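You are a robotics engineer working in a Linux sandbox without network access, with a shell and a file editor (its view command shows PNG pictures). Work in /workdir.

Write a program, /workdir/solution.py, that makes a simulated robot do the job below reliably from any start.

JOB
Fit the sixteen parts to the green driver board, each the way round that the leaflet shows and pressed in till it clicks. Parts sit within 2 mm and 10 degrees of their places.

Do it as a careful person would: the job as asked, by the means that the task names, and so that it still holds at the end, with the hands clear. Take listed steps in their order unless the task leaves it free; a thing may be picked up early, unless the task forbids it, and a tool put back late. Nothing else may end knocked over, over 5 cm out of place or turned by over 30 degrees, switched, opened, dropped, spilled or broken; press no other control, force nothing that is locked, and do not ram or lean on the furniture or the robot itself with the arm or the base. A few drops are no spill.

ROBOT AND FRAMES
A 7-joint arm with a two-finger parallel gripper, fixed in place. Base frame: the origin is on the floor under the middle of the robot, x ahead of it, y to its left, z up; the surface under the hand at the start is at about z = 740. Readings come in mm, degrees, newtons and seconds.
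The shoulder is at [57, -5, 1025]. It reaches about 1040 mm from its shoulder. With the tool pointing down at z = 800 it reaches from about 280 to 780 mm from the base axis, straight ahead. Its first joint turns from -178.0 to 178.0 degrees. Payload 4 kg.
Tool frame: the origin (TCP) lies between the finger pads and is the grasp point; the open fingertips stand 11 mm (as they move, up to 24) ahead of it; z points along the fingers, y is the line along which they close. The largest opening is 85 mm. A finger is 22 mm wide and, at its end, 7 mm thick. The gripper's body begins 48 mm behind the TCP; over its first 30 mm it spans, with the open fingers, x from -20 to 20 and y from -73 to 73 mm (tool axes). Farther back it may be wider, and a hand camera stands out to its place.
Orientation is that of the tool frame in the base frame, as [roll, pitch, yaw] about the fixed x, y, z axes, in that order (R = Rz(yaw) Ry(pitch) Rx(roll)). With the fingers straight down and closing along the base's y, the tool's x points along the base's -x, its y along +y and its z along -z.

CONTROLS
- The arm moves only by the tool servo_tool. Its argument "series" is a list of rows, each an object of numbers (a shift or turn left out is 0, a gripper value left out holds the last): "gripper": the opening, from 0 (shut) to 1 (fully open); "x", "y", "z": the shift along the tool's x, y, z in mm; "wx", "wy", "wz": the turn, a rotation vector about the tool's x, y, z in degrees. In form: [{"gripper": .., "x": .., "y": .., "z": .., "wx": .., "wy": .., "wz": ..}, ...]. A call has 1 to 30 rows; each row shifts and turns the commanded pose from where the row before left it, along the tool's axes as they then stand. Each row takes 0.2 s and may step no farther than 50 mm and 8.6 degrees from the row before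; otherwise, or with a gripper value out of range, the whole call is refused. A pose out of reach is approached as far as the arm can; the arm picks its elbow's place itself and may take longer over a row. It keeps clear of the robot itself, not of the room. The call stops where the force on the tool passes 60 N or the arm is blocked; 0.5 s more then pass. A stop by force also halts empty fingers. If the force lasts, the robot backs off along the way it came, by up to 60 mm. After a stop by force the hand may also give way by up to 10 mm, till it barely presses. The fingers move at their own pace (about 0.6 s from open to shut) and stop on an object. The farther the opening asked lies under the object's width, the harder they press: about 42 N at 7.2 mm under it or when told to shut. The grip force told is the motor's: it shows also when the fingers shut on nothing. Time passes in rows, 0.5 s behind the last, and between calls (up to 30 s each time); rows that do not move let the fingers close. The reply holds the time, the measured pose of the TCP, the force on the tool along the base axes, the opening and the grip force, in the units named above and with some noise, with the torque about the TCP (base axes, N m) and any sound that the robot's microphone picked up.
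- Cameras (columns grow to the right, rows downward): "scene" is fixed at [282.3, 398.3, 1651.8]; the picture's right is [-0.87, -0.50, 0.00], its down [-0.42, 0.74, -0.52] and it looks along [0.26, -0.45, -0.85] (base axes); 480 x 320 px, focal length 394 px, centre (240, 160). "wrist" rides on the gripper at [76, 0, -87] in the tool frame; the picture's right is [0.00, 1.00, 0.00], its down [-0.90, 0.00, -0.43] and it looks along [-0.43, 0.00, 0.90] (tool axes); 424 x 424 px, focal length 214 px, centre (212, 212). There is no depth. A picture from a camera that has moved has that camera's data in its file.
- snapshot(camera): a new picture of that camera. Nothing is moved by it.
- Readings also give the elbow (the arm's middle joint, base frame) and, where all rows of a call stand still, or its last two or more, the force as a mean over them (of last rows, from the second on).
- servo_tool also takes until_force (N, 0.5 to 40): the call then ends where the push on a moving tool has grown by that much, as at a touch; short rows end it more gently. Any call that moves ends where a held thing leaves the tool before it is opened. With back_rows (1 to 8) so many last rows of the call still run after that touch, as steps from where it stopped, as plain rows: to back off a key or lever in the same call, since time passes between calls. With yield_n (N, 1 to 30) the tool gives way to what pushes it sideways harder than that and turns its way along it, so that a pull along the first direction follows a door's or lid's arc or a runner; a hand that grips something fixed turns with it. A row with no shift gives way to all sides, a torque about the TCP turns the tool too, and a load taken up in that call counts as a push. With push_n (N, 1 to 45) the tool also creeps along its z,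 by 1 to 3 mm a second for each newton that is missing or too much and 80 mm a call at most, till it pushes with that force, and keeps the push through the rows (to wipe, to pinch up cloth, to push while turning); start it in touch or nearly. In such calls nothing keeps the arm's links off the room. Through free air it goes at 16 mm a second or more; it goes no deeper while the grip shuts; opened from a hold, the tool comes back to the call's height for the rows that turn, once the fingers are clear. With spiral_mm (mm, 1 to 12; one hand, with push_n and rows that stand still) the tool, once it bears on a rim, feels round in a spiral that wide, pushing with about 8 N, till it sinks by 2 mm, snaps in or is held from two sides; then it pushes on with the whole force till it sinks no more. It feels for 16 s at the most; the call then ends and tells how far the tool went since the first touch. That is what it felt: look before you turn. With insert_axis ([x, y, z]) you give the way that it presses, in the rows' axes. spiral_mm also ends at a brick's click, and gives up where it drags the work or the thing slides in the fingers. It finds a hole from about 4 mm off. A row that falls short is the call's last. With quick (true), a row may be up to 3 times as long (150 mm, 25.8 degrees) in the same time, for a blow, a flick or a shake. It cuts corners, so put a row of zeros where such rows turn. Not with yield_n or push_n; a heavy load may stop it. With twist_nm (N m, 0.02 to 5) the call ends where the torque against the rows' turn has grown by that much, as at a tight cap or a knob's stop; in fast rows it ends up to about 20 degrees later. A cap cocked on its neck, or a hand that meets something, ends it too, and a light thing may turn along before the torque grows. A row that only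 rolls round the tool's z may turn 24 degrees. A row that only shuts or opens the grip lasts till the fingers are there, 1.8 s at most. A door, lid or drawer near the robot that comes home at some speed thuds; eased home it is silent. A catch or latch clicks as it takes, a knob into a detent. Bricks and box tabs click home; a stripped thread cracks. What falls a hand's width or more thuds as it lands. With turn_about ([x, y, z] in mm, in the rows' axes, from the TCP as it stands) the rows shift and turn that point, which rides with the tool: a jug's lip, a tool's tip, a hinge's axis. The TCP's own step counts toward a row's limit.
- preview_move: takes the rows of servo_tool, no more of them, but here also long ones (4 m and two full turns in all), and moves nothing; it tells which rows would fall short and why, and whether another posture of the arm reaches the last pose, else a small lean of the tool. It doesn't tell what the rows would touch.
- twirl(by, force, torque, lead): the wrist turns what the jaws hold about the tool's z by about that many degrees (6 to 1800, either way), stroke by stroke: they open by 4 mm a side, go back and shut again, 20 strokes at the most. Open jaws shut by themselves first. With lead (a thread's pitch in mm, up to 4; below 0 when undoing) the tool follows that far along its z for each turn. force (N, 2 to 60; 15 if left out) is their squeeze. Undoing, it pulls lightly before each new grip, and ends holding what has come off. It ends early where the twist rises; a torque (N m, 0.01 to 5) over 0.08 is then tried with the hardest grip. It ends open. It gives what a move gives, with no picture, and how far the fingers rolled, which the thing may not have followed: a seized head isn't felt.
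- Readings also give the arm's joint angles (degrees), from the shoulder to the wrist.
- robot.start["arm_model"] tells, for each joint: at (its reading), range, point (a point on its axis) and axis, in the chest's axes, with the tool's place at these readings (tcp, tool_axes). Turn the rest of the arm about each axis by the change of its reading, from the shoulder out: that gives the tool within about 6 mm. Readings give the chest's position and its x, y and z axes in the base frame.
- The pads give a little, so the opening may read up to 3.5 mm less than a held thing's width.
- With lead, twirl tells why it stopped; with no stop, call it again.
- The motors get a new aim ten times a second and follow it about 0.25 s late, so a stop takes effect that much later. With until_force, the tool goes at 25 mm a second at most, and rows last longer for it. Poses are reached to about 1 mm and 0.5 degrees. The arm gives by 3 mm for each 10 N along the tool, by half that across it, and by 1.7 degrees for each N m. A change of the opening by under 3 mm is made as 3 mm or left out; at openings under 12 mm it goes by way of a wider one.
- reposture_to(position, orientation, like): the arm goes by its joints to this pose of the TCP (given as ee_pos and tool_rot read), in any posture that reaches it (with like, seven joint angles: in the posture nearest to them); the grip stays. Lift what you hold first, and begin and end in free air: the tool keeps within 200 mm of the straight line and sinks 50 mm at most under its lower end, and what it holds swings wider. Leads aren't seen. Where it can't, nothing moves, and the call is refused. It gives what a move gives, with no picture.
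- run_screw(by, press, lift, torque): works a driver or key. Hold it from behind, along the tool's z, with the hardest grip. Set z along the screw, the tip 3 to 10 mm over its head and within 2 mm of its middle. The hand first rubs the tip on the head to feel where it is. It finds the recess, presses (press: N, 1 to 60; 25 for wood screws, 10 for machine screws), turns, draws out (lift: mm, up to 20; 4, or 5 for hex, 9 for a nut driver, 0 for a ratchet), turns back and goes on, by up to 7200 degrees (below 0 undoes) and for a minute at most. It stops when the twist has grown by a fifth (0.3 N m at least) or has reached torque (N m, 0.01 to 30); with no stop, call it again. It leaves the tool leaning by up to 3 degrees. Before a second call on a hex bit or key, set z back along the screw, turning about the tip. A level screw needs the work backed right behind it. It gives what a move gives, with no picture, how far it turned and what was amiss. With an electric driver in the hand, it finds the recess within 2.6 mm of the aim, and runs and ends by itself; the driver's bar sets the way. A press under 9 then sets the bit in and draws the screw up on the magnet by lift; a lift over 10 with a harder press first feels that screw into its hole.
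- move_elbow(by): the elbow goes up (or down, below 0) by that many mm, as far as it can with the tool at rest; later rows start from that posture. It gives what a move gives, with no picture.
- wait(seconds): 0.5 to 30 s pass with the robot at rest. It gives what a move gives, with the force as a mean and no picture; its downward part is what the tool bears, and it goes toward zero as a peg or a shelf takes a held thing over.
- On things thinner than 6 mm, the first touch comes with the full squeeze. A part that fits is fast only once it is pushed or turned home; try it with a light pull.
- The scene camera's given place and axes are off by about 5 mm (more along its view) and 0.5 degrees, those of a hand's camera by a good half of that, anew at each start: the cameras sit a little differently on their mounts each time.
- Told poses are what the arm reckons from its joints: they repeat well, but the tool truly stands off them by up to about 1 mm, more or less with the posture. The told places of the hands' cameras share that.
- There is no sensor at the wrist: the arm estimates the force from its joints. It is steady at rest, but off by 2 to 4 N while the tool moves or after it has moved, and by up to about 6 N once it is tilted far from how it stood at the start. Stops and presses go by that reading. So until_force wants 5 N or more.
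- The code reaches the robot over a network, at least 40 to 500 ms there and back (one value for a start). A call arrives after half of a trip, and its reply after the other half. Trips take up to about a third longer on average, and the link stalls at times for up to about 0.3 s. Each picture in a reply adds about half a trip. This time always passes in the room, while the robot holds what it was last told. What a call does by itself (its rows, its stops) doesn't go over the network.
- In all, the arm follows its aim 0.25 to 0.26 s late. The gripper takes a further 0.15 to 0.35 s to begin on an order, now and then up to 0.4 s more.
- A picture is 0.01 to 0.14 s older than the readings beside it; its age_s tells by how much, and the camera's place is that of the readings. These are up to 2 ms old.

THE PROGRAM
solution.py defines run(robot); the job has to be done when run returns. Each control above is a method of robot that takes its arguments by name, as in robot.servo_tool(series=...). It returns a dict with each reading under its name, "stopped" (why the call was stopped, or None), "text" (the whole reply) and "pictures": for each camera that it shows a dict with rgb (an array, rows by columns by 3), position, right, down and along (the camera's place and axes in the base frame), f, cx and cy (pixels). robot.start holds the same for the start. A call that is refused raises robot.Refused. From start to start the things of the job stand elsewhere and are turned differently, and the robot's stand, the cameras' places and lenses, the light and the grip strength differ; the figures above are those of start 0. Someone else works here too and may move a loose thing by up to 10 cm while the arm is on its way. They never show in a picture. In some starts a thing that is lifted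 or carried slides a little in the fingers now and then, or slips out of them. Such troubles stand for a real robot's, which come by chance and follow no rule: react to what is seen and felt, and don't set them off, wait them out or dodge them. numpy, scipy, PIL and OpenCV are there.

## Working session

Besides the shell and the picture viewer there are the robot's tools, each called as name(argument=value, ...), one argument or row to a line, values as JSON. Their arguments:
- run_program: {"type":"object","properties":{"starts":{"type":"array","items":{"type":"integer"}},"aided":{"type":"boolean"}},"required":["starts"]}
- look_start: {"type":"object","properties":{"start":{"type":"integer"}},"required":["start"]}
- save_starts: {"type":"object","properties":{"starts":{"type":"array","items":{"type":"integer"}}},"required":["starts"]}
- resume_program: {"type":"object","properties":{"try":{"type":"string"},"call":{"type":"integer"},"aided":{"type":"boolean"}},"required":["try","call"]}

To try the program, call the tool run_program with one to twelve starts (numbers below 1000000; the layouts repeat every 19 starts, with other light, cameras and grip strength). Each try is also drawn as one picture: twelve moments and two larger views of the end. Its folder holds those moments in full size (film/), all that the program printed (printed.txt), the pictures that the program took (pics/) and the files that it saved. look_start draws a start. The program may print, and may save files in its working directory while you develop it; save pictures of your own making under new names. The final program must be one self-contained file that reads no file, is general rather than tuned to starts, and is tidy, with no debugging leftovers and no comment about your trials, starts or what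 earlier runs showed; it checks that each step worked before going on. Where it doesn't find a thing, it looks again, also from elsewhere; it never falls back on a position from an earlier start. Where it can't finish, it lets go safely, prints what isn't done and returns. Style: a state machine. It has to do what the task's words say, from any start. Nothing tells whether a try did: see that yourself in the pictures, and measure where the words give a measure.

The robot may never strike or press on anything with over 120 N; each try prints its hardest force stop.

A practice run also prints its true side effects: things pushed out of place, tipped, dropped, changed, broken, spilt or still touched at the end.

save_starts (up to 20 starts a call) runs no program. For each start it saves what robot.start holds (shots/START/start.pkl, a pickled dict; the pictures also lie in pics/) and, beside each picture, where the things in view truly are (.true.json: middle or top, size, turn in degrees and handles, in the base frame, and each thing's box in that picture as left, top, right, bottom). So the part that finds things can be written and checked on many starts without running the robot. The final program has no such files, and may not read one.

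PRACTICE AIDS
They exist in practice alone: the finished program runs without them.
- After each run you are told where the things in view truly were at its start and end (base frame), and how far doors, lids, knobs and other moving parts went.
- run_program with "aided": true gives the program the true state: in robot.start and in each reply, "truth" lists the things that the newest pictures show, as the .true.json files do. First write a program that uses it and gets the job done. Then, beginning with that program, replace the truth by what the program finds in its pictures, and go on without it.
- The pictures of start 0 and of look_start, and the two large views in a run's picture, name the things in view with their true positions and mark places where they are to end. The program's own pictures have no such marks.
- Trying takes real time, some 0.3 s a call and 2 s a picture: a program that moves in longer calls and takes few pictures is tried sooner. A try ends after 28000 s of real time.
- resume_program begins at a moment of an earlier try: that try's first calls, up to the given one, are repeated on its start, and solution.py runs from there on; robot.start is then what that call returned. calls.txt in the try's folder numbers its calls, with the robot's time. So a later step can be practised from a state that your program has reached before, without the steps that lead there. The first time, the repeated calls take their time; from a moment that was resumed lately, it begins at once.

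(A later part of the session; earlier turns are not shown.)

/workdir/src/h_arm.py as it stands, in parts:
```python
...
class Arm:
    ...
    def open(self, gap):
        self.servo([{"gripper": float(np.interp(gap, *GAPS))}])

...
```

View /workdir/pics/lf.png

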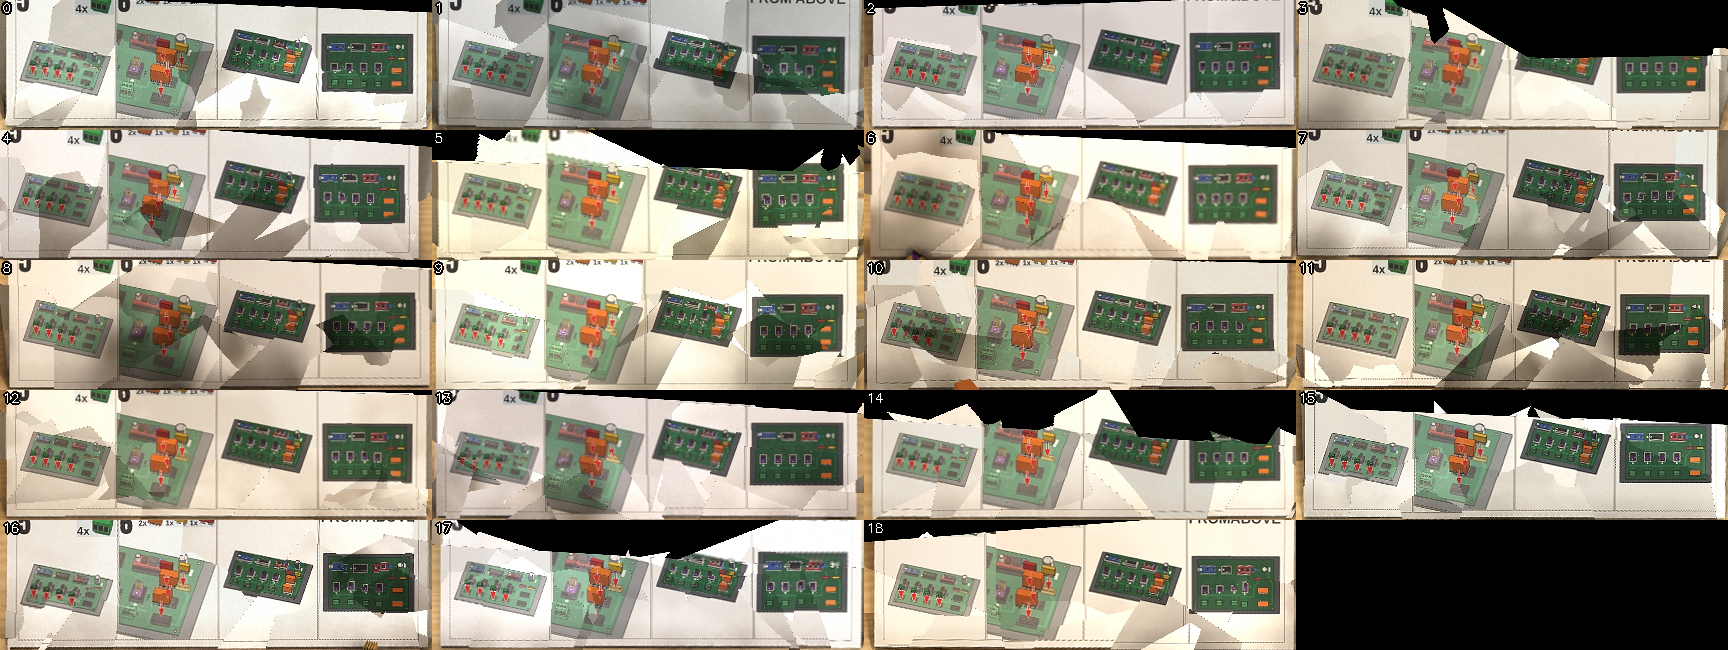

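```bash
cd /workdir && cat dev/seg.sh; dev/seg.sh 032_start43 80 160 170; echo; dev/seg.sh 032_start41 915 1020 170
```

```text
#!/bin/bash
# seg.sh run_start from to  (call numbers)
awk -v a=$2 -v b=$3 '/^#/{n=substr($1,2)+0} n>=a&&n<=b' /workdir/runs/$1/x.txt | sed 's/  */ /g; s/\[ /[/g; s/ \]/]/g' | cut -c1-${4:-150}
#89 t133 WEIGH 
 #90 hand [-0. 0.1 -0.4] [0. 0.1 0.] gap 18.4
#90 t133 CARRY 
 #93 hand [-0.1 0. -0.8] [-0. 0.1 0.1] gap 18.4
 local [-0.5 -0. -0.1] [0. -0. -0.] n9 mis0.22
 offset [-0.8 0.1 30.5] [-0. -0.1 0.1]
#93 t139 ALIGN 
 #95 hand [-0.1 0.1 -0.8] [-0.1 0.1 0.1] gap 18.4
 local [-0.4 -0.2 -0.3] [0. -0.1 -0.1] n9 mis0.19
 offset [-0.2 -0.5 4.6] [-0. -0.1 0.1]
#99 t147 INSERT 
 #101 bear 5 [-0.5 -0.2] depth 1.1/2.0 [-1.3 0.9 0.1] F [-0.1 2.1 3.8] g18.4 
 #102 bear 11 [-0.2 -0.3] depth 1.1/2.0 [-1.5 1. -0.] F [1. 0.5 10.6] g18.4 tip2.1 
 #103 bear 17 [0.2 -0.5] depth 2.4/3.2 [-1.3 0.9 -0.] F [2.7 -0.4 17.2] g18.4 tip2.1 
 #104 bear 24 [0.2 -0.5] depth 2.4/3.2 [-1.2 1.1 0.1] F [1.8 -1.1 23.9] g18.4 tip2.1 
 #105 bear 31 [0.2 -0.5] depth 2.5/3.3 [-1. 1.1 0.1] F [1.9 -0.9 30.7] g18.4 tip2.1 
 #106 bear 7 [-0.5 -0.1] depth 4.6/5.4 [-1.1 0.8 -0.2] F [-3. 1.7 6.] g18.4 
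 #110 hand [-0.2 0.1 -0.6] [0.1 0.3 -0.1] gap 18.4
 local [-2.1 -0.3 -0.2] [-0. 0. -0.1] n9 mis0.17
 offset [-0.5 0.5 4.4] [-1.3 0.3 0.1]
#110 t171 ALIGN 
 #112 hand [-0.2 0.1 -0.7] [0.1 0.6 -0.1] gap 18.4
 local [-2.1 -0.3 -0.4] [0. -0. -0.2] n9 mis0.17
 offset [1.4 -0.8 4.6] [0.2 -0.1 0.2]
#116 t177 INSERT 
 #118 bear 5 [1.2 0.] depth 0.3/1.0 [-1.1 0.9 0.] F [-1.2 1.5 4.4] g18.4 
 #119 bear 11 [0.3 -0.4] depth 1.1/1.8 [-1.5 1.3 -0.] F [0.2 0.1 10.8] g18.4 tip2.1 
 #120 bear 17 [0.6 -0.1] depth 2.2/2.9 [-1.4 1.2 -0.] F [1.5 -1. 16.6] g18.4 tip2.1 
 #121 bear 24 [0.6 -0.1] depth 2.3/3.0 [-1.2 1.2 -0.] F [1.6 -0.9 23.4] g18.4 tip2.1 
 #122 bear 31 [0.6 -0.1] depth 2.4/3.1 [-1.1 1.4 -0.] F [1.1 -1.7 31.9] g18.4 tip2.1 
 #123 bear 7 [0.2 0.1] depth 4.2/4.9 [-1.1 0.9 0.1] F [-1.8 1.4 8.8] g18.4 
 #127 hand [-0.2 0.1 -0.6] [-0.3 0.5 0.4] gap 18.4
 local [-2.6 1.9 -0.4] [0.1 -0.2 0.7] n9 mis0.54
#128 t202 RESURVEY 
 #134 repos [538. -164.9 912.1] F [0.3 -1.1 -1.9] gap 18.4 
 #139 servo [538.6 -164.1 779.3] F [-0.3 -0.8 -0.6] gap 18.4 stopped in row 12: TOUCH 
 board 4 [-3.7 0.7 -0.1] [-0.1 -0.1 0.1] mis0.12
#156 t251 CHOOSE 
#156 t251 INSPECT ('controller', 0)
 #167 repos [586.8 -188.8 901.2] F [-0.2 -0.5 0.2] gap 85.2 
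 study controller 2 [541.6 -162.5 755.1] tilt0 sup1500 mis0.43 lead0.46 so1.00
 study controller 3 [541.6 -162.6 755.1] tilt0 sup1305 mis0.56 lead0.46 so0.99
 study controller 4 [541.6 -162.5 755.3] tilt2 sup1166 mis0.57 lead0.38 so0.99
 study controller 5 [541.6 -162.5 755.5] tilt2 sup1108 mis0.52 lead0.38 so0.99
 cannot [592.5 -162.7 821.5] -42 [-40.8 45. -34.6 124.5 -36.4 -34.8 -155.9] -> [608.1 -133.9 805.6] +0 row 12, 13, 14, 15, 16, 17, 18 (row 12: joint 5, 7 at its end (1 is
 cannot [592.5 -162.7 821.5] -42 [-40.8 45. -34.6 124.5 -36.4 -34.8 -155.9] -> [608.1 -133.9 805.6] +0 row 12, 13, 14, 15, 16, 17, 18 (row 12: joint 5, 7 at its end (1 is
 cannot [592.5 -162.7 821.5] -42 [-40.8 45. -34.6 124.5 -36.4 -34.8 -155.9] -> [608.1 -133.9 805.6] +0 row 12, 13, 14, 15, 16, 17, 18 (row 12: joint 5, 7 at its end (1 is
 cannot [592.5 -162.7 821.5] -42 [-40.8 45. -34.6 124.5 -36.4 -34.8 -155.9] -> [608.1 -133.9 805.6] +0 row 8, 9, 10, 11, 12, 13, 14, 15, 16, 17, 18 (row 8: joint 6, 7 at 
 #189 repos [603.9 -133.1 893.8] F [0. -1.1 0.] gap 85.2 
 study controller 6 [541.6 -162.5 755.5] tilt3 sup1108 mis0.48 lead0.38 so0.98

#923 t1457 WEIGH 
 #924 hand [1. 0.3 -0.1] [0.8 0.6 -1.8] gap 19.5
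#924 t1457 CARRY 
 #928 hand [0.7 0.8 0.6] [-1.2 -0.2 0.2] gap 19.5
 local [-0.3 0.1 -0.3] [-0.1 -0. -0.1] n9 mis0.11
 offset [0.4 -1. 30.8] [-0.8 -2.6 -0.1]
#928 t1463 ALIGN 
 #931 hand [1.8 0.3 1.7] [-2.2 0.2 2.8] gap 19.5
 local [-0.4 -0.1 -0.3] [-0. -0.1 0.] n9 mis0.16
 offset [-0.4 -0.3 3.] [0.4 -2.5 -1.]
 #934 hand [1.9 0.4 1.8] [-2.7 0.3 2.9] gap 19.5
 local [-0.2 -0.1 -0.3] [-0.1 -0.1 0.1] n9 mis0.17
 offset [-0.1 -0.4 4.5] [0.2 -0.6 0.1]
#936 t1470 INSERT 
 #938 bear 5 [-0.2 0.1] depth -1.7/-4.4 [0.8 -0.7 0.5] F [2.5 0.9 5.3] g19.5 
 #939 bear 11 [-0.2 0.1] depth -1.7/-4.4 [0.5 -0.9 0.7] F [1.6 1.3 12.1] g19.5 
 #940 bear 17 [-0.4 0.] depth -1.7/-4.3 [0.3 -1. 0.2] F [1.3 0.3 17.] g19.5 
 #941 bear 24 [-0.4 0.] depth -1.8/-4.4 [-0.1 -1.1 0.2] F [1.5 0.9 24.] g19.5 
 #942 bear 7 [-0.5 -0.1] depth -1.8/-4.4 [0.7 -0.7 0.2] F [1.6 0.4 6.6] g19.5 
 #946 hand [-1. 0.8 -0.8] [-2.1 -2.4 1.6] gap 19.5
 local [-0.2 -0. -0.2] [-0.1 -0. 0.] n9 mis0.12
 offset [-0.9 -1.1 17.] [-1.9 0.7 0.8]
#946 t1489 ALIGN 
 #949 hand [2.2 0.6 1.8] [-2.7 4.2 2.8] gap 19.5
 local [-0.4 -0.3 -0.4] [0. -0.1 -0.] n9 mis0.17
 offset [0.3 4.5 0.2] [6.4 -1.2 -0.2]
 #951 hand [1.3 0.7 1.] [-2.9 -1.5 2.6] gap 19.5
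 local [-0.2 -0.2 -0.3] [-0. -0. 0.1] n9 mis0.21
 offset [0.1 1.8 5.6] [-5.6 -0.1 0.5]
 #953 hand [-0.2 0. 0.1] [-0.8 -1.9 1.2] gap 19.5
 local [-0.2 -0.4 -0.3] [-0. -0.1 0.] n9 mis0.15
 offset [-1.9 1.3 5.4] [-0.6 2.6 -0.3]
 #956 hand [0. 0.2 0.3] [-1.4 -2.5 1.8] gap 19.5
 local [-0.4 -0.3 -0.3] [-0. -0.1 0.] n9 mis0.18
 offset [0.2 1.2 3.7] [-0.4 -0.6 0.3]
#960 t1502 INSERT 
 #962 bear 5 [0.2 2.1] depth 1.0/0.8 [0.3 -1.1 0.4] F [0.8 0.2 4.5] g19.5 
 #963 bear 11 [0.2 2.] depth 1.0/0.8 [-0. -1.1 0.3] F [1.9 0.2 10.3] g19.5 
 #964 bear 17 [0.3 2.1] depth 1.1/0.8 [-0.2 -1.2 0.4] F [2.3 -0.6 17.2] g19.5 
 #965 bear 24 [0.3 2.1] depth 1.0/0.8 [-0.6 -1.2 0.3] F [2.5 0. 23.9] g19.5 
 #966 bear 7 [0.2 2.] depth 1.0/0.7 [0.2 -1.1 0.3] F [1.1 0.3 6.5] g19.5 
 #970 hand [1. 0.4 0.9] [-1.4 0.1 1.1] gap 19.5
 local [-0.5 -0.1 -0.2] [-0.1 -0.1 0.1] n9 mis0.14
 offset [-0.1 1.9 9.3] [2.9 -0.5 0.7]
#970 t1521 ALIGN 
 #972 hand [2.1 0.5 1.7] [-2.7 2. 2.9] gap 19.5
 local [-0.2 -0.4 -0.2] [-0.1 -0.1 0.1] n9 mis0.16
 offset [0.3 -0.8 3.9] [2.1 -2.6 -0.4]
 #974 hand [-0.1 0.6 0.1] [-1.5 -3.2 0.7] gap 19.5
 local [-0.3 -0.1 -0.1] [-0.1 -0. 0.1] n9 mis0.16
 offset [-0.6 -2.8 7.7] [-5. 2.3 0.8]
 #976 hand [1.1 0.4 1.2] [-1.7 0.2 1.9] gap 19.5
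 local [-0.2 -0.2 -0.2] [-0.1 -0.1 0.] n9 mis0.15
 offset [-0.4 -0.4 3.5] [3.3 -1.2 -0.7]
 #979 hand [2.1 0.5 1.7] [-2.9 2.2 3.2] gap 19.5
 local [-0.4 -0.2 -0.3] [-0.1 -0. 0.1] n9 mis0.15
 offset [0.6 -1.2 3.9] [2.2 -1.8 -0.1]
#982 t1532 INSERT 
 #984 bear 5 [-0.5 -1.8] depth -0.6/-3.3 [-0. -0.4 -0.2] F [4.1 -0.2 5.2] g19.5 
 #985 bear 11 [-0.4 -2.1] depth 0.4/-2.4 [-0.2 -0.5 -0.] F [4. -0.7 10.6] g19.5 
 #986 bear 17 [-0.4 -2.2] depth 0.4/-2.3 [-0.5 -0.7 0.] F [3.3 -0.9 17.1] g19.5 
 #987 bear 24 [-0.6 -2.1] depth 1.2/-1.5 [-0.8 -0.9 -0.] F [5.4 -0.8 23.8] g19.5 
 #988 bear 7 [-0.7 -2.1] depth 1.2/-1.5 [-0.1 -0.4 0.] F [4.9 0.4 7.5] g19.5 
 #991 hand [0.9 0.8 0.8] [-2.3 -1.9 1.8] gap 19.5
 local [-0.4 -0.5 -0.3] [-0. -0. 0.] n9 mis0.16
 offset [-0.9 -2.9 12.6] [-4.2 1.1 0.6]
#991 t1550 ALIGN 
 #993 hand [-0.8 -0.2 -0.4] [-0.3 -3.2 0.9] gap 19.5
 local [-0.3 -0.2 -0.3] [-0. -0.1 0.] n9 mis0.16
 offset [-1.5 -0. 7.3] [-1.3 2.1 -0.4]
 #995 hand [0.2 0.2 0.6] [-1.3 -2.9 1.9] gap 19.5
 local [-0.2 -0.1 -0.2] [-0.1 -0.1 0.1] n9 mis0.15
 offset [-0.1 0.7 4.] [0.8 -1.2 -0.2]
#999 t1558 INSERT 
 #1001 bear 5 [0.1 1.1] depth -0.7/-1.3 [-0.2 -1. -0.2] F [3.3 -2.5 4.9] g19.5 
 #1002 bear 11 [-0.6 1.6] depth 1.4/0.9 [-0.4 -0.8 -0.2] F [4.4 -2.3 9.8] g19.5 
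 #1003 bear 17 [-0.6 1.5] depth 1.4/0.9 [-0.7 -0.9 -0.2] F [5. -3.4 16.9] g19.5 
 #1004 bear 24 [-0.5 1.5] depth 1.4/0.9 [-1. -1.1 -0.1] F [4.1 -3.6 23.7] g19.5 
 #1005 bear 7 [-0.5 1.5] depth 1.4/0.8 [-0.3 -0.9 -0.1] F [4. -2.3 7.2] g19.5 
#1008 t1577 PUT_ASIDE 
 #1015 servo [537.1 177.8 779.5] F [-3.4 -2.1 4.8] gap 19.5 stopped in row 8: TOUCH 
#1018 t1588 INSPECT ('red fuse', 13)
 study red fuse 2 [538.2 149.9 751.3] tilt87 sup602 mis0.23 lead0.36 so0.99
 study red fuse 3 [538.2 149.9 751.3] tilt86 sup627 mis0.20 lead0.37 so0.99
```

```bash
cd /workdir && cat dev/ed.py; cat dev/trace.py | head -120; awk 'length>150' src/*.py | wc -l; awk 'length>140' src/*.py | wc -l; awk 'length>130' src/*.py | wc -l; python3 -m pyflakes --version; python3 -m pycodestyle --version; grep -n "limit\b\|fine=\|fitted={}\|count=\|angle=" src/*.py | cut -c1-170
```

```text
def sub(p,a,b,n=1):
    p='/workdir/'+p;s=open(p).read();assert s.count(a)>=1,(p,a);open(p,'w').write(s.replace(a,b) if n==0 else s.replace(a,b,n))
def between(p,a,b,new):
    p='/workdir/'+p;s=open(p).read();i=s.index(a);j=s.index(b,i) if b else len(s);open(p,'w').write(s[:i]+new+s[j:])


# ======== development trace
import pickle, time, traceback, sys
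LOG=open('x.txt','w');np.set_printoptions(precision=1,suppress=True,linewidth=200)
def say(*a): print(*a,file=LOG,flush=True)
class Spy:
    def __init__(s,r): s.r,s.start,s.Refused,s.n,s.pics=r,r.start,r.Refused,globals().get('CALL0',0),0
    def __getattr__(s,name):
        def f(**k):
            try: o=getattr(s.r,name)(**k)
            except s.Refused as e: say('    REFUSED',name,str(e)[:90]);raise
            s.n+=1
            if name=='snapshot':
                s.pics+=1;s.truth=o.get('truth')
                if o.get('heard'): say('    #%d snap heard'%s.n,o['heard'])
                return o
            if name=='preview_move': s.text=o['text'];return o
            st=(o['stopped'] or '').replace('; the commanded pose is now the measured one','').replace('the force on the tool changed by as much as was asked','TOUCH').split('; the comm')[0]
            if (st or o.get('heard') or name=='reposture_to') and 'push_n' not in k or k.get('push_n') and any(f.name=='drag' for f in traceback.extract_stack(limit=6)): say('    #%d'%s.n,name[:5],{a:b for a,b in k.items() if a in('push_n','spiral_mm')} or '',np.array(o['ee_pos']),'F',np.array(o['force']),'gap',o['finger_gap'],st,o.get('heard') or '')
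            s.last=o;return o
        return f
EV=[]
def P(p): return (p.R,p.t)
def wrap(owner,name,after):
    f=owner[name] if isinstance(owner,dict) else getattr(owner,name)
    def g(*a,**k):
        r=f(*a,**k);after(r,*a,**k);return r
    owner.__setitem__(name,g) if isinstance(owner,dict) else setattr(owner,name,g)
G=globals()
def tl(R): return '%+d'%(angle_between(R[:,2],-Z)*np.sign(R[2,0]+1e-6))
def _look(v,arm): v.n=arm.robot.n;v.force=arm.reply['force'];EV.append(('view',v.n,arm.gap,P(arm.mount),arm.robot.truth,v.told.t))
wrap(Arm,'look',_look)
def _study(r,job,part,views):
    if r: b=r[0];say('   study',part.kind,len(views),b.middle,'tilt%d'%angle_between(b.pose.R[:,2],Z),'sup%d mis%.2f lead%.2f so%.2f'%(b.support,b.misfit,lead(r),b.stands_out()));EV.append(('study',[v.n for v in views],b.kind,P(b.pose)))
wrap(Job,'study',_study)
def _inhand(h,kind,view,hold,others,jarred):
    m=SHAPES[kind].middle
    say('   #%d hand'%view.n,h@m-hold@m,turn_of(h.R@hold.R.T),'gap',view.gap);EV.append(('hand',view.n,kind,P(view.tool@h),P(hold)))
wrap(G,'in_hand',_inhand)
def _fb(r,views,board,softs,*a,**k):
    if views: EV.append(('board',[v.n for v in views],P(r[0]),P(board),r[2]))
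    say('   board',len(views),r[0].t-board.t,turn_of(r[0].R@board.R.T),'mis%.2f'%r[2])
wrap(G,'fit_board',_fb)
def _ab(r,views,board,socket,*a):
    EV.append(('local',[v.n for v in views],P(r[0]),P(board),r[1]))
    say('      local',r[0]@socket.mouth.t-board@socket.mouth.t,turn_of(r[0].R@board.R.T),'n%d mis%.2f'%(len(r[1]),np.median(r[1] or [0])))
wrap(G,'adjust_board',_ab)
def _obs(r,job):
    if not r: t=job.arm.measured();o=job.offset(t@job.hold,job.local);say('      offset',o.t,turn_of(o.R));EV.append(('offset',job.arm.robot.n,job.socket.kind,P(o),job.misses,P(job.local@Pose(job.twin,job.socket.mouth.t)),P(t)))
wrap(Job,'observe',_obs)
def _bear(r,job,force,*a):
    arm=job.arm;tip='tip%.1f'%job.tipped.angle_to(job.local) if job.tipped is not job.local else ''
    if job.hold: o=job.offset(arm.measured()@job.hold,job.tipped);d=(o.t[:2],'depth %.1f/%.1f'%(-o.t[2],-job.offset(arm.measured()@job.gripped,job.tipped).t[2]),turn_of(o.R))
    else: d=('height %.1f'%sys._getframe(2).f_locals['height'](),)
    say('    #%d bear'%arm.robot.n,force,*d,'F',job.tipped.R.T@arm.reply['force'],'g%.1f'%arm.gap,tip,arm.reply.get('heard') or '',(arm.reply['stopped'] or '')[:40])
wrap(Job,'bear',_bear)
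wrap(Plan,'first_grasp',lambda r,pl,pose,*a:say('   grasp',r and ('%.1f w%.1f s%.1f tilt%s'%(r[0],r[2],r[3],tl((pose@r[1]).R)))))
wrap(G,'rough_grasp',lambda r,part,*a:say('   rough',r and ('%.1f w%.1f tilt%s'%(r[0],r[2],tl((part.pose@r[1]).R)))))
wrap(Plan,'staging',lambda r,pl,hold,*a:say('   staging %.1f'%r[0],r[1] and (r[1].t,'down',-r[1].R[2],tl((r[1]@hold.inv()).R))))
wrap(G,'spot_parts',lambda r,*a:r and say('   spotted',[(p.kind[:6],p.middle.round().astype(int).tolist()) for p in r]))
wrap(Arm,'can_follow',lambda r,arm,poses:r or say('   cannot',arm.aim.t,tl(arm.aim.R),np.array(arm.reply['joint angles']),'->',poses[-1].t,tl(poses[-1].R),arm.robot.text[17:90]))
_S=Sighting.__init__
def _sight(s,*a):
    _S(s,*a);who=sys._getframe(1).f_code.co_name
    if who in('pick','verify'):
        j=sys._getframe(1).f_locals['self'];EV.append((who,[v.n for v in s.views],s.kind,P(s.pose)))
        say('   #%d seen'%s.views[-1].n,*((s.middle-j.part.middle,) if who=='pick' else (j.offset(s.pose,j.board).t,turn_of(j.offset(s.pose,j.board).R))),'sup%d mis%.2f'%(s.support,s.misfit))
Sighting.__init__=_sight
def light(p): return p and (p.kind,P(p.pose),p.support,p.misfit)
def run(robot):
    spy=Spy(robot);job=Job(spy);state=job.survey;t0=time.time();STATES={}
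    if G.get('PROFILE'): import cProfile;prof=cProfile.Profile(time.process_time);prof.enable()
    if 'RESTORE' in G: state=RESTORE(job)
    try:
        while state:
            if state.__name__=='choose':
                STATES[spy.n]=dict(board=P(job.board),mount=P(job.arm.mount),aim=P(job.arm.aim),loose=[light(p) for p in job.loose],fitted={SOCKETS.index(s):P(p) for s,p in job.fitted.items()},
                    tray=P(job.ground.tray),leaflet=P(job.ground.leaflet));STATES['ground']=(job.ground.open,job.ground.relief.heights.astype('i2'))
            say('#%d t%d %s'%(spy.n,job.arm.reply['t'],state.__name__.upper()),(job.socket.kind,SOCKETS.index(job.socket)) if state.__name__ in('inspect','seek') else '')
            state=state()
            if 'HOOK' in G: state=HOOK(job,state)
            if time.time()-t0>G.get('BUDGET',3000) and state and state.__name__ in('choose','inspect','seek','survey'): say('OUT OF TIME');state=job.leave
            pickle.dump((EV,STATES),open('ev.pkl','wb'))
    except Exception: say(traceback.format_exc());print(traceback.format_exc()[-600:])
    if G.get('PROFILE'): prof.disable();prof.dump_stats('prof.out')
    import resource;print('MB',resource.getrusage(0).ru_maxrss//1024,end=' ')
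    print('fitted',len(job.fitted),'calls',spy.n,'pics',spy.pics,'real %d cpu %d sim %d'%(time.time()-t0,time.process_time(),job.arm.reply['t']),'fails',{SOCKETS.index(k[1]):v for k,v in job.tries.items() if isinstance(k,tuple) and k[0]=='failures' and v})
wrap(G,'dragging',lambda r,part,board,*a:say('   dragging',board.inv()@part.middle,r and ('%.1f gap%d tilt%s'%(r[0],r[2],tl(r[1].R)),board.R.T@r[3])))
_open=Arm.open
def _o(arm,gap):
    _open(arm,gap)
    if sys._getframe(1).f_code.co_name=='grip': say('      grip ask%.1f gap%.1f f%.1f'%(gap,arm.gap,arm.reply['grasp_force']))
Arm.open=_o
_grip=Arm.grip
def _g(arm,width):
    L=sys._getframe(1).f_locals;t=arm.measured();ob=L['obstacles']
    say('      at grip: planned gap %.1f now %.1f sunk %.1f/%.1f'%(L['gap'],ob.exact.clearance(t@hand_points(round(arm.gap,1),0)[0]),L['sunk'],L['self'].bedding().clearance(L['seen'].pose@L['part'].shape.tips)))
    _grip(arm,width)
Arm.grip=_g
13
41
74
src/b_shape.py:103:    def draw(self, view, pose, window, fine=1):
src/d_fit.py:92:    def __init__(self, view, shape, pose, window, others=(), soft=0.7, fine=2, stiffness=1.0, fingers=True):
src/e_board.py:91:def fit_board(views, board, softs, fitted={}, others=(), calibrate=False, limit=10):
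src/e_board.py:104:            for socket in sockets[:limit] if soft else sockets:
src/g_parts.py:27:def tone_spread(colour, count=60000):
src/g_parts.py:155:def skin(kind, count=360):
src/g_parts.py:311:    def matches(self, other, angle=14):
src/h_arm.py:181:    def rows(self, poses, step, angle=8):
src/i_grasp.py:186:def free_spots(ground, obstacles, near, doubtful, count=8):
python3.13: No module named pyflakes
python3.13: No module named pycodestyle
```

```bash
cd /workdir && awk 'length>135 {print FILENAME":"FNR": "$0}' src/*.py | sed 's/^src\///'; cat > dev/unused.py <<'E'
import ast,glob,collections
src=''.join(open(f).read() for f in sorted(glob.glob('src/*.py')));t=ast.parse(src)
loads=collections.Counter()
for n in ast.walk(t):
    if isinstance(n,ast.Name) and isinstance(n.ctx,ast.Load): loads[n.id]+=1
    if isinstance(n,ast.Attribute) and isinstance(n.ctx,ast.Load): loads[n.attr]+=1
for n in ast.walk(t):
    if isinstance(n,(ast.FunctionDef,ast.ClassDef)) and not loads[n.name] and not n.name.startswith('__'): print('unused def',n.name)
    if isinstance(n,ast.Attribute) and isinstance(n.ctx,ast.Store) and not loads[n.attr]: print('unused attr',n.attr)
    if isinstance(n,(ast.Import,ast.ImportFrom)):
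        for a in n.names:
            if not loads[a.asname or a.name]: print('unused import',a.name)
    if isinstance(n,ast.FunctionDef):
        L={m.id for m in ast.walk(n) if isinstance(m,ast.Name) and isinstance(m.ctx,ast.Load)}
        for a in n.args.args:
            if a.arg not in L and a.arg!='self': print('unused arg',n.name,a.arg)
        for m in ast.walk(n):
            if isinstance(m,ast.Name) and isinstance(m.ctx,ast.Store) and m.id not in L and m.id!='_': print('unused local',n.name,m.id)
for n in t.body:
    if isinstance(n,ast.Assign):
        for m in ast.walk(n):
            if isinstance(m,ast.Name) and isinstance(m.ctx,ast.Store) and not loads[m.id]: print('unused global',m.id)
print('no docstring:',[n.name for n in ast.walk(t) if isinstance(n,(ast.FunctionDef,ast.ClassDef)) and not ast.get_docstring(n) and n.end_lineno-n.lineno>4])
E
python3 dev/unused.py
```

```text
c_things.py:82: BOARD_UNDERSIDE = np.vstack([*np.linspace((1, 0, -22) + SQUARE * (125, 80, 0), (1, 0, -22) + np.roll(SQUARE, 1, 0) * (125, 80, 0), 200),
e_board.py:119:                 pads = patch_of(view, pad_shape(view.gap), view.tool, [(link_shape(view.gap), view.tool)], soft, stiffness=2 + 4 * soft ** 2, fingers=False)
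e_board.py:127:             step = np.linalg.solve(prior + np.einsum("n,nij,nik->jk", weights, rows, rows), np.einsum("n,nij,ni->j", weights, rows, offsets))
e_board.py:144:             for near in sorted(sockets_in_view(view, board), key=lambda s: np.linalg.norm(s.mouth.t - socket.mouth.t) + 60 * (s in fitted))[:9]:
f_ground.py:29:     boxes = [(weight, np.mean(x), np.mean(y), np.ptp(x) / 2 + rim, np.ptp(y) / 2 + rim) for x, y in PADS for weight, rim in ((2, 0), (-1, 16))]
g_parts.py:10:                   [PCB, *(COLOURS[name] for name in ("white", "metal", "grey", "black", "gold"))], [(200, 190, 160), (120, 114, 98), (70, 68, 62)]]
g_parts.py:12: PCB_CLUSTERS = [(0.52, (0, 0, 0), (0.04, 0.035, 0.013)), (0.13, (0.11, -0.075, 0.01), (0.07, 0.06, 0.015)), (0.27, (-0.08, 0, 0), (0.12, 0.085, 0.024))]
g_parts.py:74:     return sum(share * TONE_STEP.prod() / (15.75 * math.prod(spread)) * np.exp(-(((deviation - np.float32(mean)) / np.float32(spread)) ** 2).sum(-1) / 2)
g_parts.py:120:         lit, shaded = (tone_bins(tone - np.multiply.outer(by, X.astype("f4"))) for by in (np.where(on_board, light + 0.45, gain), on_board * (light - 0.2)))
g_parts.py:177:         q = (view.camera.R.T @ axes).astype("f4") @ points[line, :, :count] + ((middles - view.camera.t) @ view.camera.R).astype("f4")[..., None]
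g_parts.py:215:     return np.where(level, 0.02, 0.008) * np.clip(gap - 0.7, 0, 5) + np.where(level, 0.008, 0.001) * np.clip(lean - 1, 0, 15) + 0.25 * buried
g_parts.py:226:             tried_axes = Rotation.from_rotvec(noise[..., 3:].reshape(-1, 3) * angle, degrees=True).as_matrix() @ np.repeat(axes, children, 0)
g_parts.py:249:     return climb(kind, evidences, relief, axes, middles, ((200, 4, 6, 2.5, 40), (50, 3, 9, 2.5, 55), (24, 2, 8, 1.2, 89), (12, 1.2, 5, 1.2, 89)))
g_parts.py:257:     turns = [turn(roll * Z) @ flip for roll in range(0, 360, 30) for flip in (np.eye(3), turn(180 * X))] if kind == "capacitor" else CUBE_TURNS
g_parts.py:261:     axes, middles, scores = climb(kind, evidences, relief, axes, middles, ((99, 1.2, 4, 1.2, 89), (28, 0.8, 4, 0.6, 144), (20, 0.4, 2, 0.6, 144)))
g_parts.py:263:     poses = [Pose(R, t - R @ shape.middle) for R, t, score in zip(axes, middles, scores) if score >= scores[0] - 0.2 * max(scores[0], area)]
g_parts.py:266:         sightings = sorted([*known, *(Sighting(kind, *refine(kind, views, pose, others, softs), evidences, relief) for pose in poses)], key=lambda s: -s.rating)
g_parts.py:288:         self.rating = self.support + self.scale * (math.log(0.2 / (misfit + 0.03)) / 4 - strain(kind, pose.R[None], self.middle[None], relief)[0] / 2)
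g_parts.py:305:         needed = [rarity for most, least, rarity in ((0.25, -0.3, 0.8), (0.3, 0.03, 0.28), (math.inf, 0.1, 0.42)) if misfit < most and strength > least]
g_parts.py:309:         return any((a.shape.hull.equations @ np.append(a.pose.inv() @ b.middle, 1)).max() < 2 for a, b in ((self, other), (other, self)))
g_parts.py:371:     weights = [sample((~e.blind).astype("f4"), uv) * (depth > 40) * (200 / np.maximum(depth, 150)) ** 3 for e, (uv, depth) in zip(evidences, projections)]
g_parts.py:374:         odds = sum(weight * sample(blur(e.odds(e.levels[main_materials(kind)].max(0)), 2.5), uv) for e, (uv, _), weight in zip(evidences, projections, weights))
h_arm.py:51:         start, total = joints[jumps.argmin(), step], total + min(costs[jumps.argmin(), step], 25) / (len(axes) - 1) + 12 * (jumps.min() > 220)
h_arm.py:79:         grid = np.stack(np.meshgrid(*(np.linspace(a, b, 1 + math.ceil((b - a) / step)) for a, b in zip(solid.lo, solid.hi))), -1).reshape(-1, 3)
h_arm.py:95:             Solid("black", (-55, -20), 18, (-122, -85)), Solid("black", (20, 98), 22, (-117, -85)), Solid("black", (30, 81), 45, (-168, -145))]
h_arm.py:112:         return np.concatenate([np.zeros(0)] + [relief.clearance(points @ axes[i:i + step].transpose(0, 2, 1) + origins[i:i + step, None])
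h_arm.py:121:     for spin, (inward, upright) in itertools.product((shortest, shortest - math.copysign(360, shortest)), ((0, 0), (60, 1), (150, 1), (-80, 1))):
h_arm.py:122:         count = 1 + int(max(abs(spin) / 7, np.linalg.norm(last_lean - lean) / 7, np.linalg.norm(goal.t - start.t) / 25, 8 * (inward != 0)))
h_arm.py:125:         axes = np.array([pointing_down(yaw + s * spin, (lean + s * (last_lean - lean)) * (1 - upright * b)) for s, b in zip(share, bulge)])
h_arm.py:172:         """Takes in a move's readings; where a part has left the tool, once the fingers have shut. Tells whether the move ran to its end."""
h_arm.py:228:             poses = next(filter(self.can_follow, itertools.islice(routes(self.aim, self.reply["joint angles"], goal, points, obstacles, margin), 4)), None)
h_arm.py:229:             if poses and (poses[0].t[2] < self.aim.t[2] + 6 or self.follow(poses[:1], 25, rest=0)) and self.follow(poses, rest=2, gap=gap):
i_grasp.py:19:     "relay": [(1, Solid("", 14.2, 6.25, (6.2, 31.7)), 0), (0, Solid("", 14.2, 6.25, (6.2, 31.7)), 0.5), (2, Solid("", 11, 4, (0, 31.7)), 2)],
i_grasp.py:53:             spots = np.stack(np.meshgrid(*(np.linspace(-s / 2, s / 2, 1 if i == axis else 2 + int(s / 1.5)) * (i != axis) for i, s in enumerate(size))), -1).reshape(-1, 3)
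i_grasp.py:55:             across, back = (grid.ravel() for grid in np.meshgrid(np.arange(-15, 16, 1.5 if "fuse" in kind else 3), np.arange(-8, 14, pitch)))
i_grasp.py:63:                 costs = cost + 3 / (spread + 1) + 12 / (spread + 1) ** 2 + 4 / np.clip(depth, 1, 8) + 0.12 * np.linalg.norm(np.delete(contact + centre, axis, 1)[:, :-1], axis=1)
i_grasp.py:67:                 groups.append((np.tile(rolled @ axes, (good.sum(), 1, 1)), origins[good] @ rolled.T, np.full(good.sum(), size[axis].round(1)),
i_grasp.py:101:             costs[live] += 0.35 * np.maximum(2.2 - gap, 0) ** 2 + (np.maximum(16 - room, 0) / 8) ** 2 + 0.25 * np.clip(-elbow_room, 0, 3)
i_grasp.py:116:         self.after = finish = np.min([grasps.handling(board @ entry_pose(socket, twin), obstacles, 0, lift=30) for twin in twins(self.kind)], 0)
i_grasp.py:137:         return handling(np.array([t.R for t in tools]), np.array([t.t + 1.5 * Z for t in tools]), np.full(len(tools), width), obstacles, 0, lift=25)
i_grasp.py:144:             np.array([p.R @ tool.R for p in poses]), np.array([p @ tool.t + 1.5 * Z for p in poses]), np.full(len(poses), width), None, WIDE)
i_grasp.py:152:             regrips = [handling(axes @ grasps.axes[g], origins + axes @ grasps.origins[g], np.full(len(places), grasps.widths[g]), obstacles, WIDE)
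i_grasp.py:155:             total += REGRASP + stands(self.kind)[stand][1] + np.repeat(np.linspace(0, 0.6, len(spots)), 24) + doubt * RANDOM.random(len(places))
i_grasp.py:192:     costs = np.abs(np.linalg.norm(FIELD - SHOULDER[:2], axis=2) - 490) / 50 + np.linalg.norm(FIELD - near[:2], axis=2) / 250 + np.minimum(around, 35) / 20
i_grasp.py:223:         costs[live] += handling(axes[live], origins[live] + share * stroke, np.full(live.sum(), gap), obstacles, 0, lift=25) / len(shares)
i_grasp.py:238:             strokes.append((crowding + max(np.linalg.norm(place[:2]) - 650, 0) / 40 + length / 60 + doubt * RANDOM.random() / 3, shift))
j_job.py:34:         return ([(s.shape, self.board @ s.mouth) for s in SOCKETS] + [(SHAPES[s.kind], self.board @ pose) for s, pose in self.fitted.items()]
j_job.py:147:                 self.board, self.arm.mount, misfit = fit_board(near + views, board, (None, None, 2.2, 1.5, 1, 0.7, 0.7), self.fitted, calibrate=True)
j_job.py:212:             if count > 2 and lead(sightings) > 0.145 - 0.015 * count and self.part.misfit < (0.45 if self.part.kind in MODULE_TOPS else 0.27):
j_job.py:259:         seen = Sighting(part.kind, *refine(part.kind, [view], expected, self.bodies(part), prior=prior, wary=True), self.evidences([view], part), None)
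j_job.py:432:         goal = (board @ self.tipped.inv() @ arm.aim).shifted((self.tipped @ mouth - board @ mouth) @ down * down + (self.borne - force) * arm.give())
j_job.py:547:         """Looks the board over. Feels for a part that does not show in its socket or may have popped out, and goes back to sockets that are empty."""
unused local dragging cost
unused def run
no docstring: ['patch_of', 'run', '__init__', '__init__', '__init__', 'dullness', 'with_bodies', '__init__', '__init__', '__init__', 'can_follow', '__init__', '__init__', '__init__', 'look_over_table', 'set_down', 'release']
```

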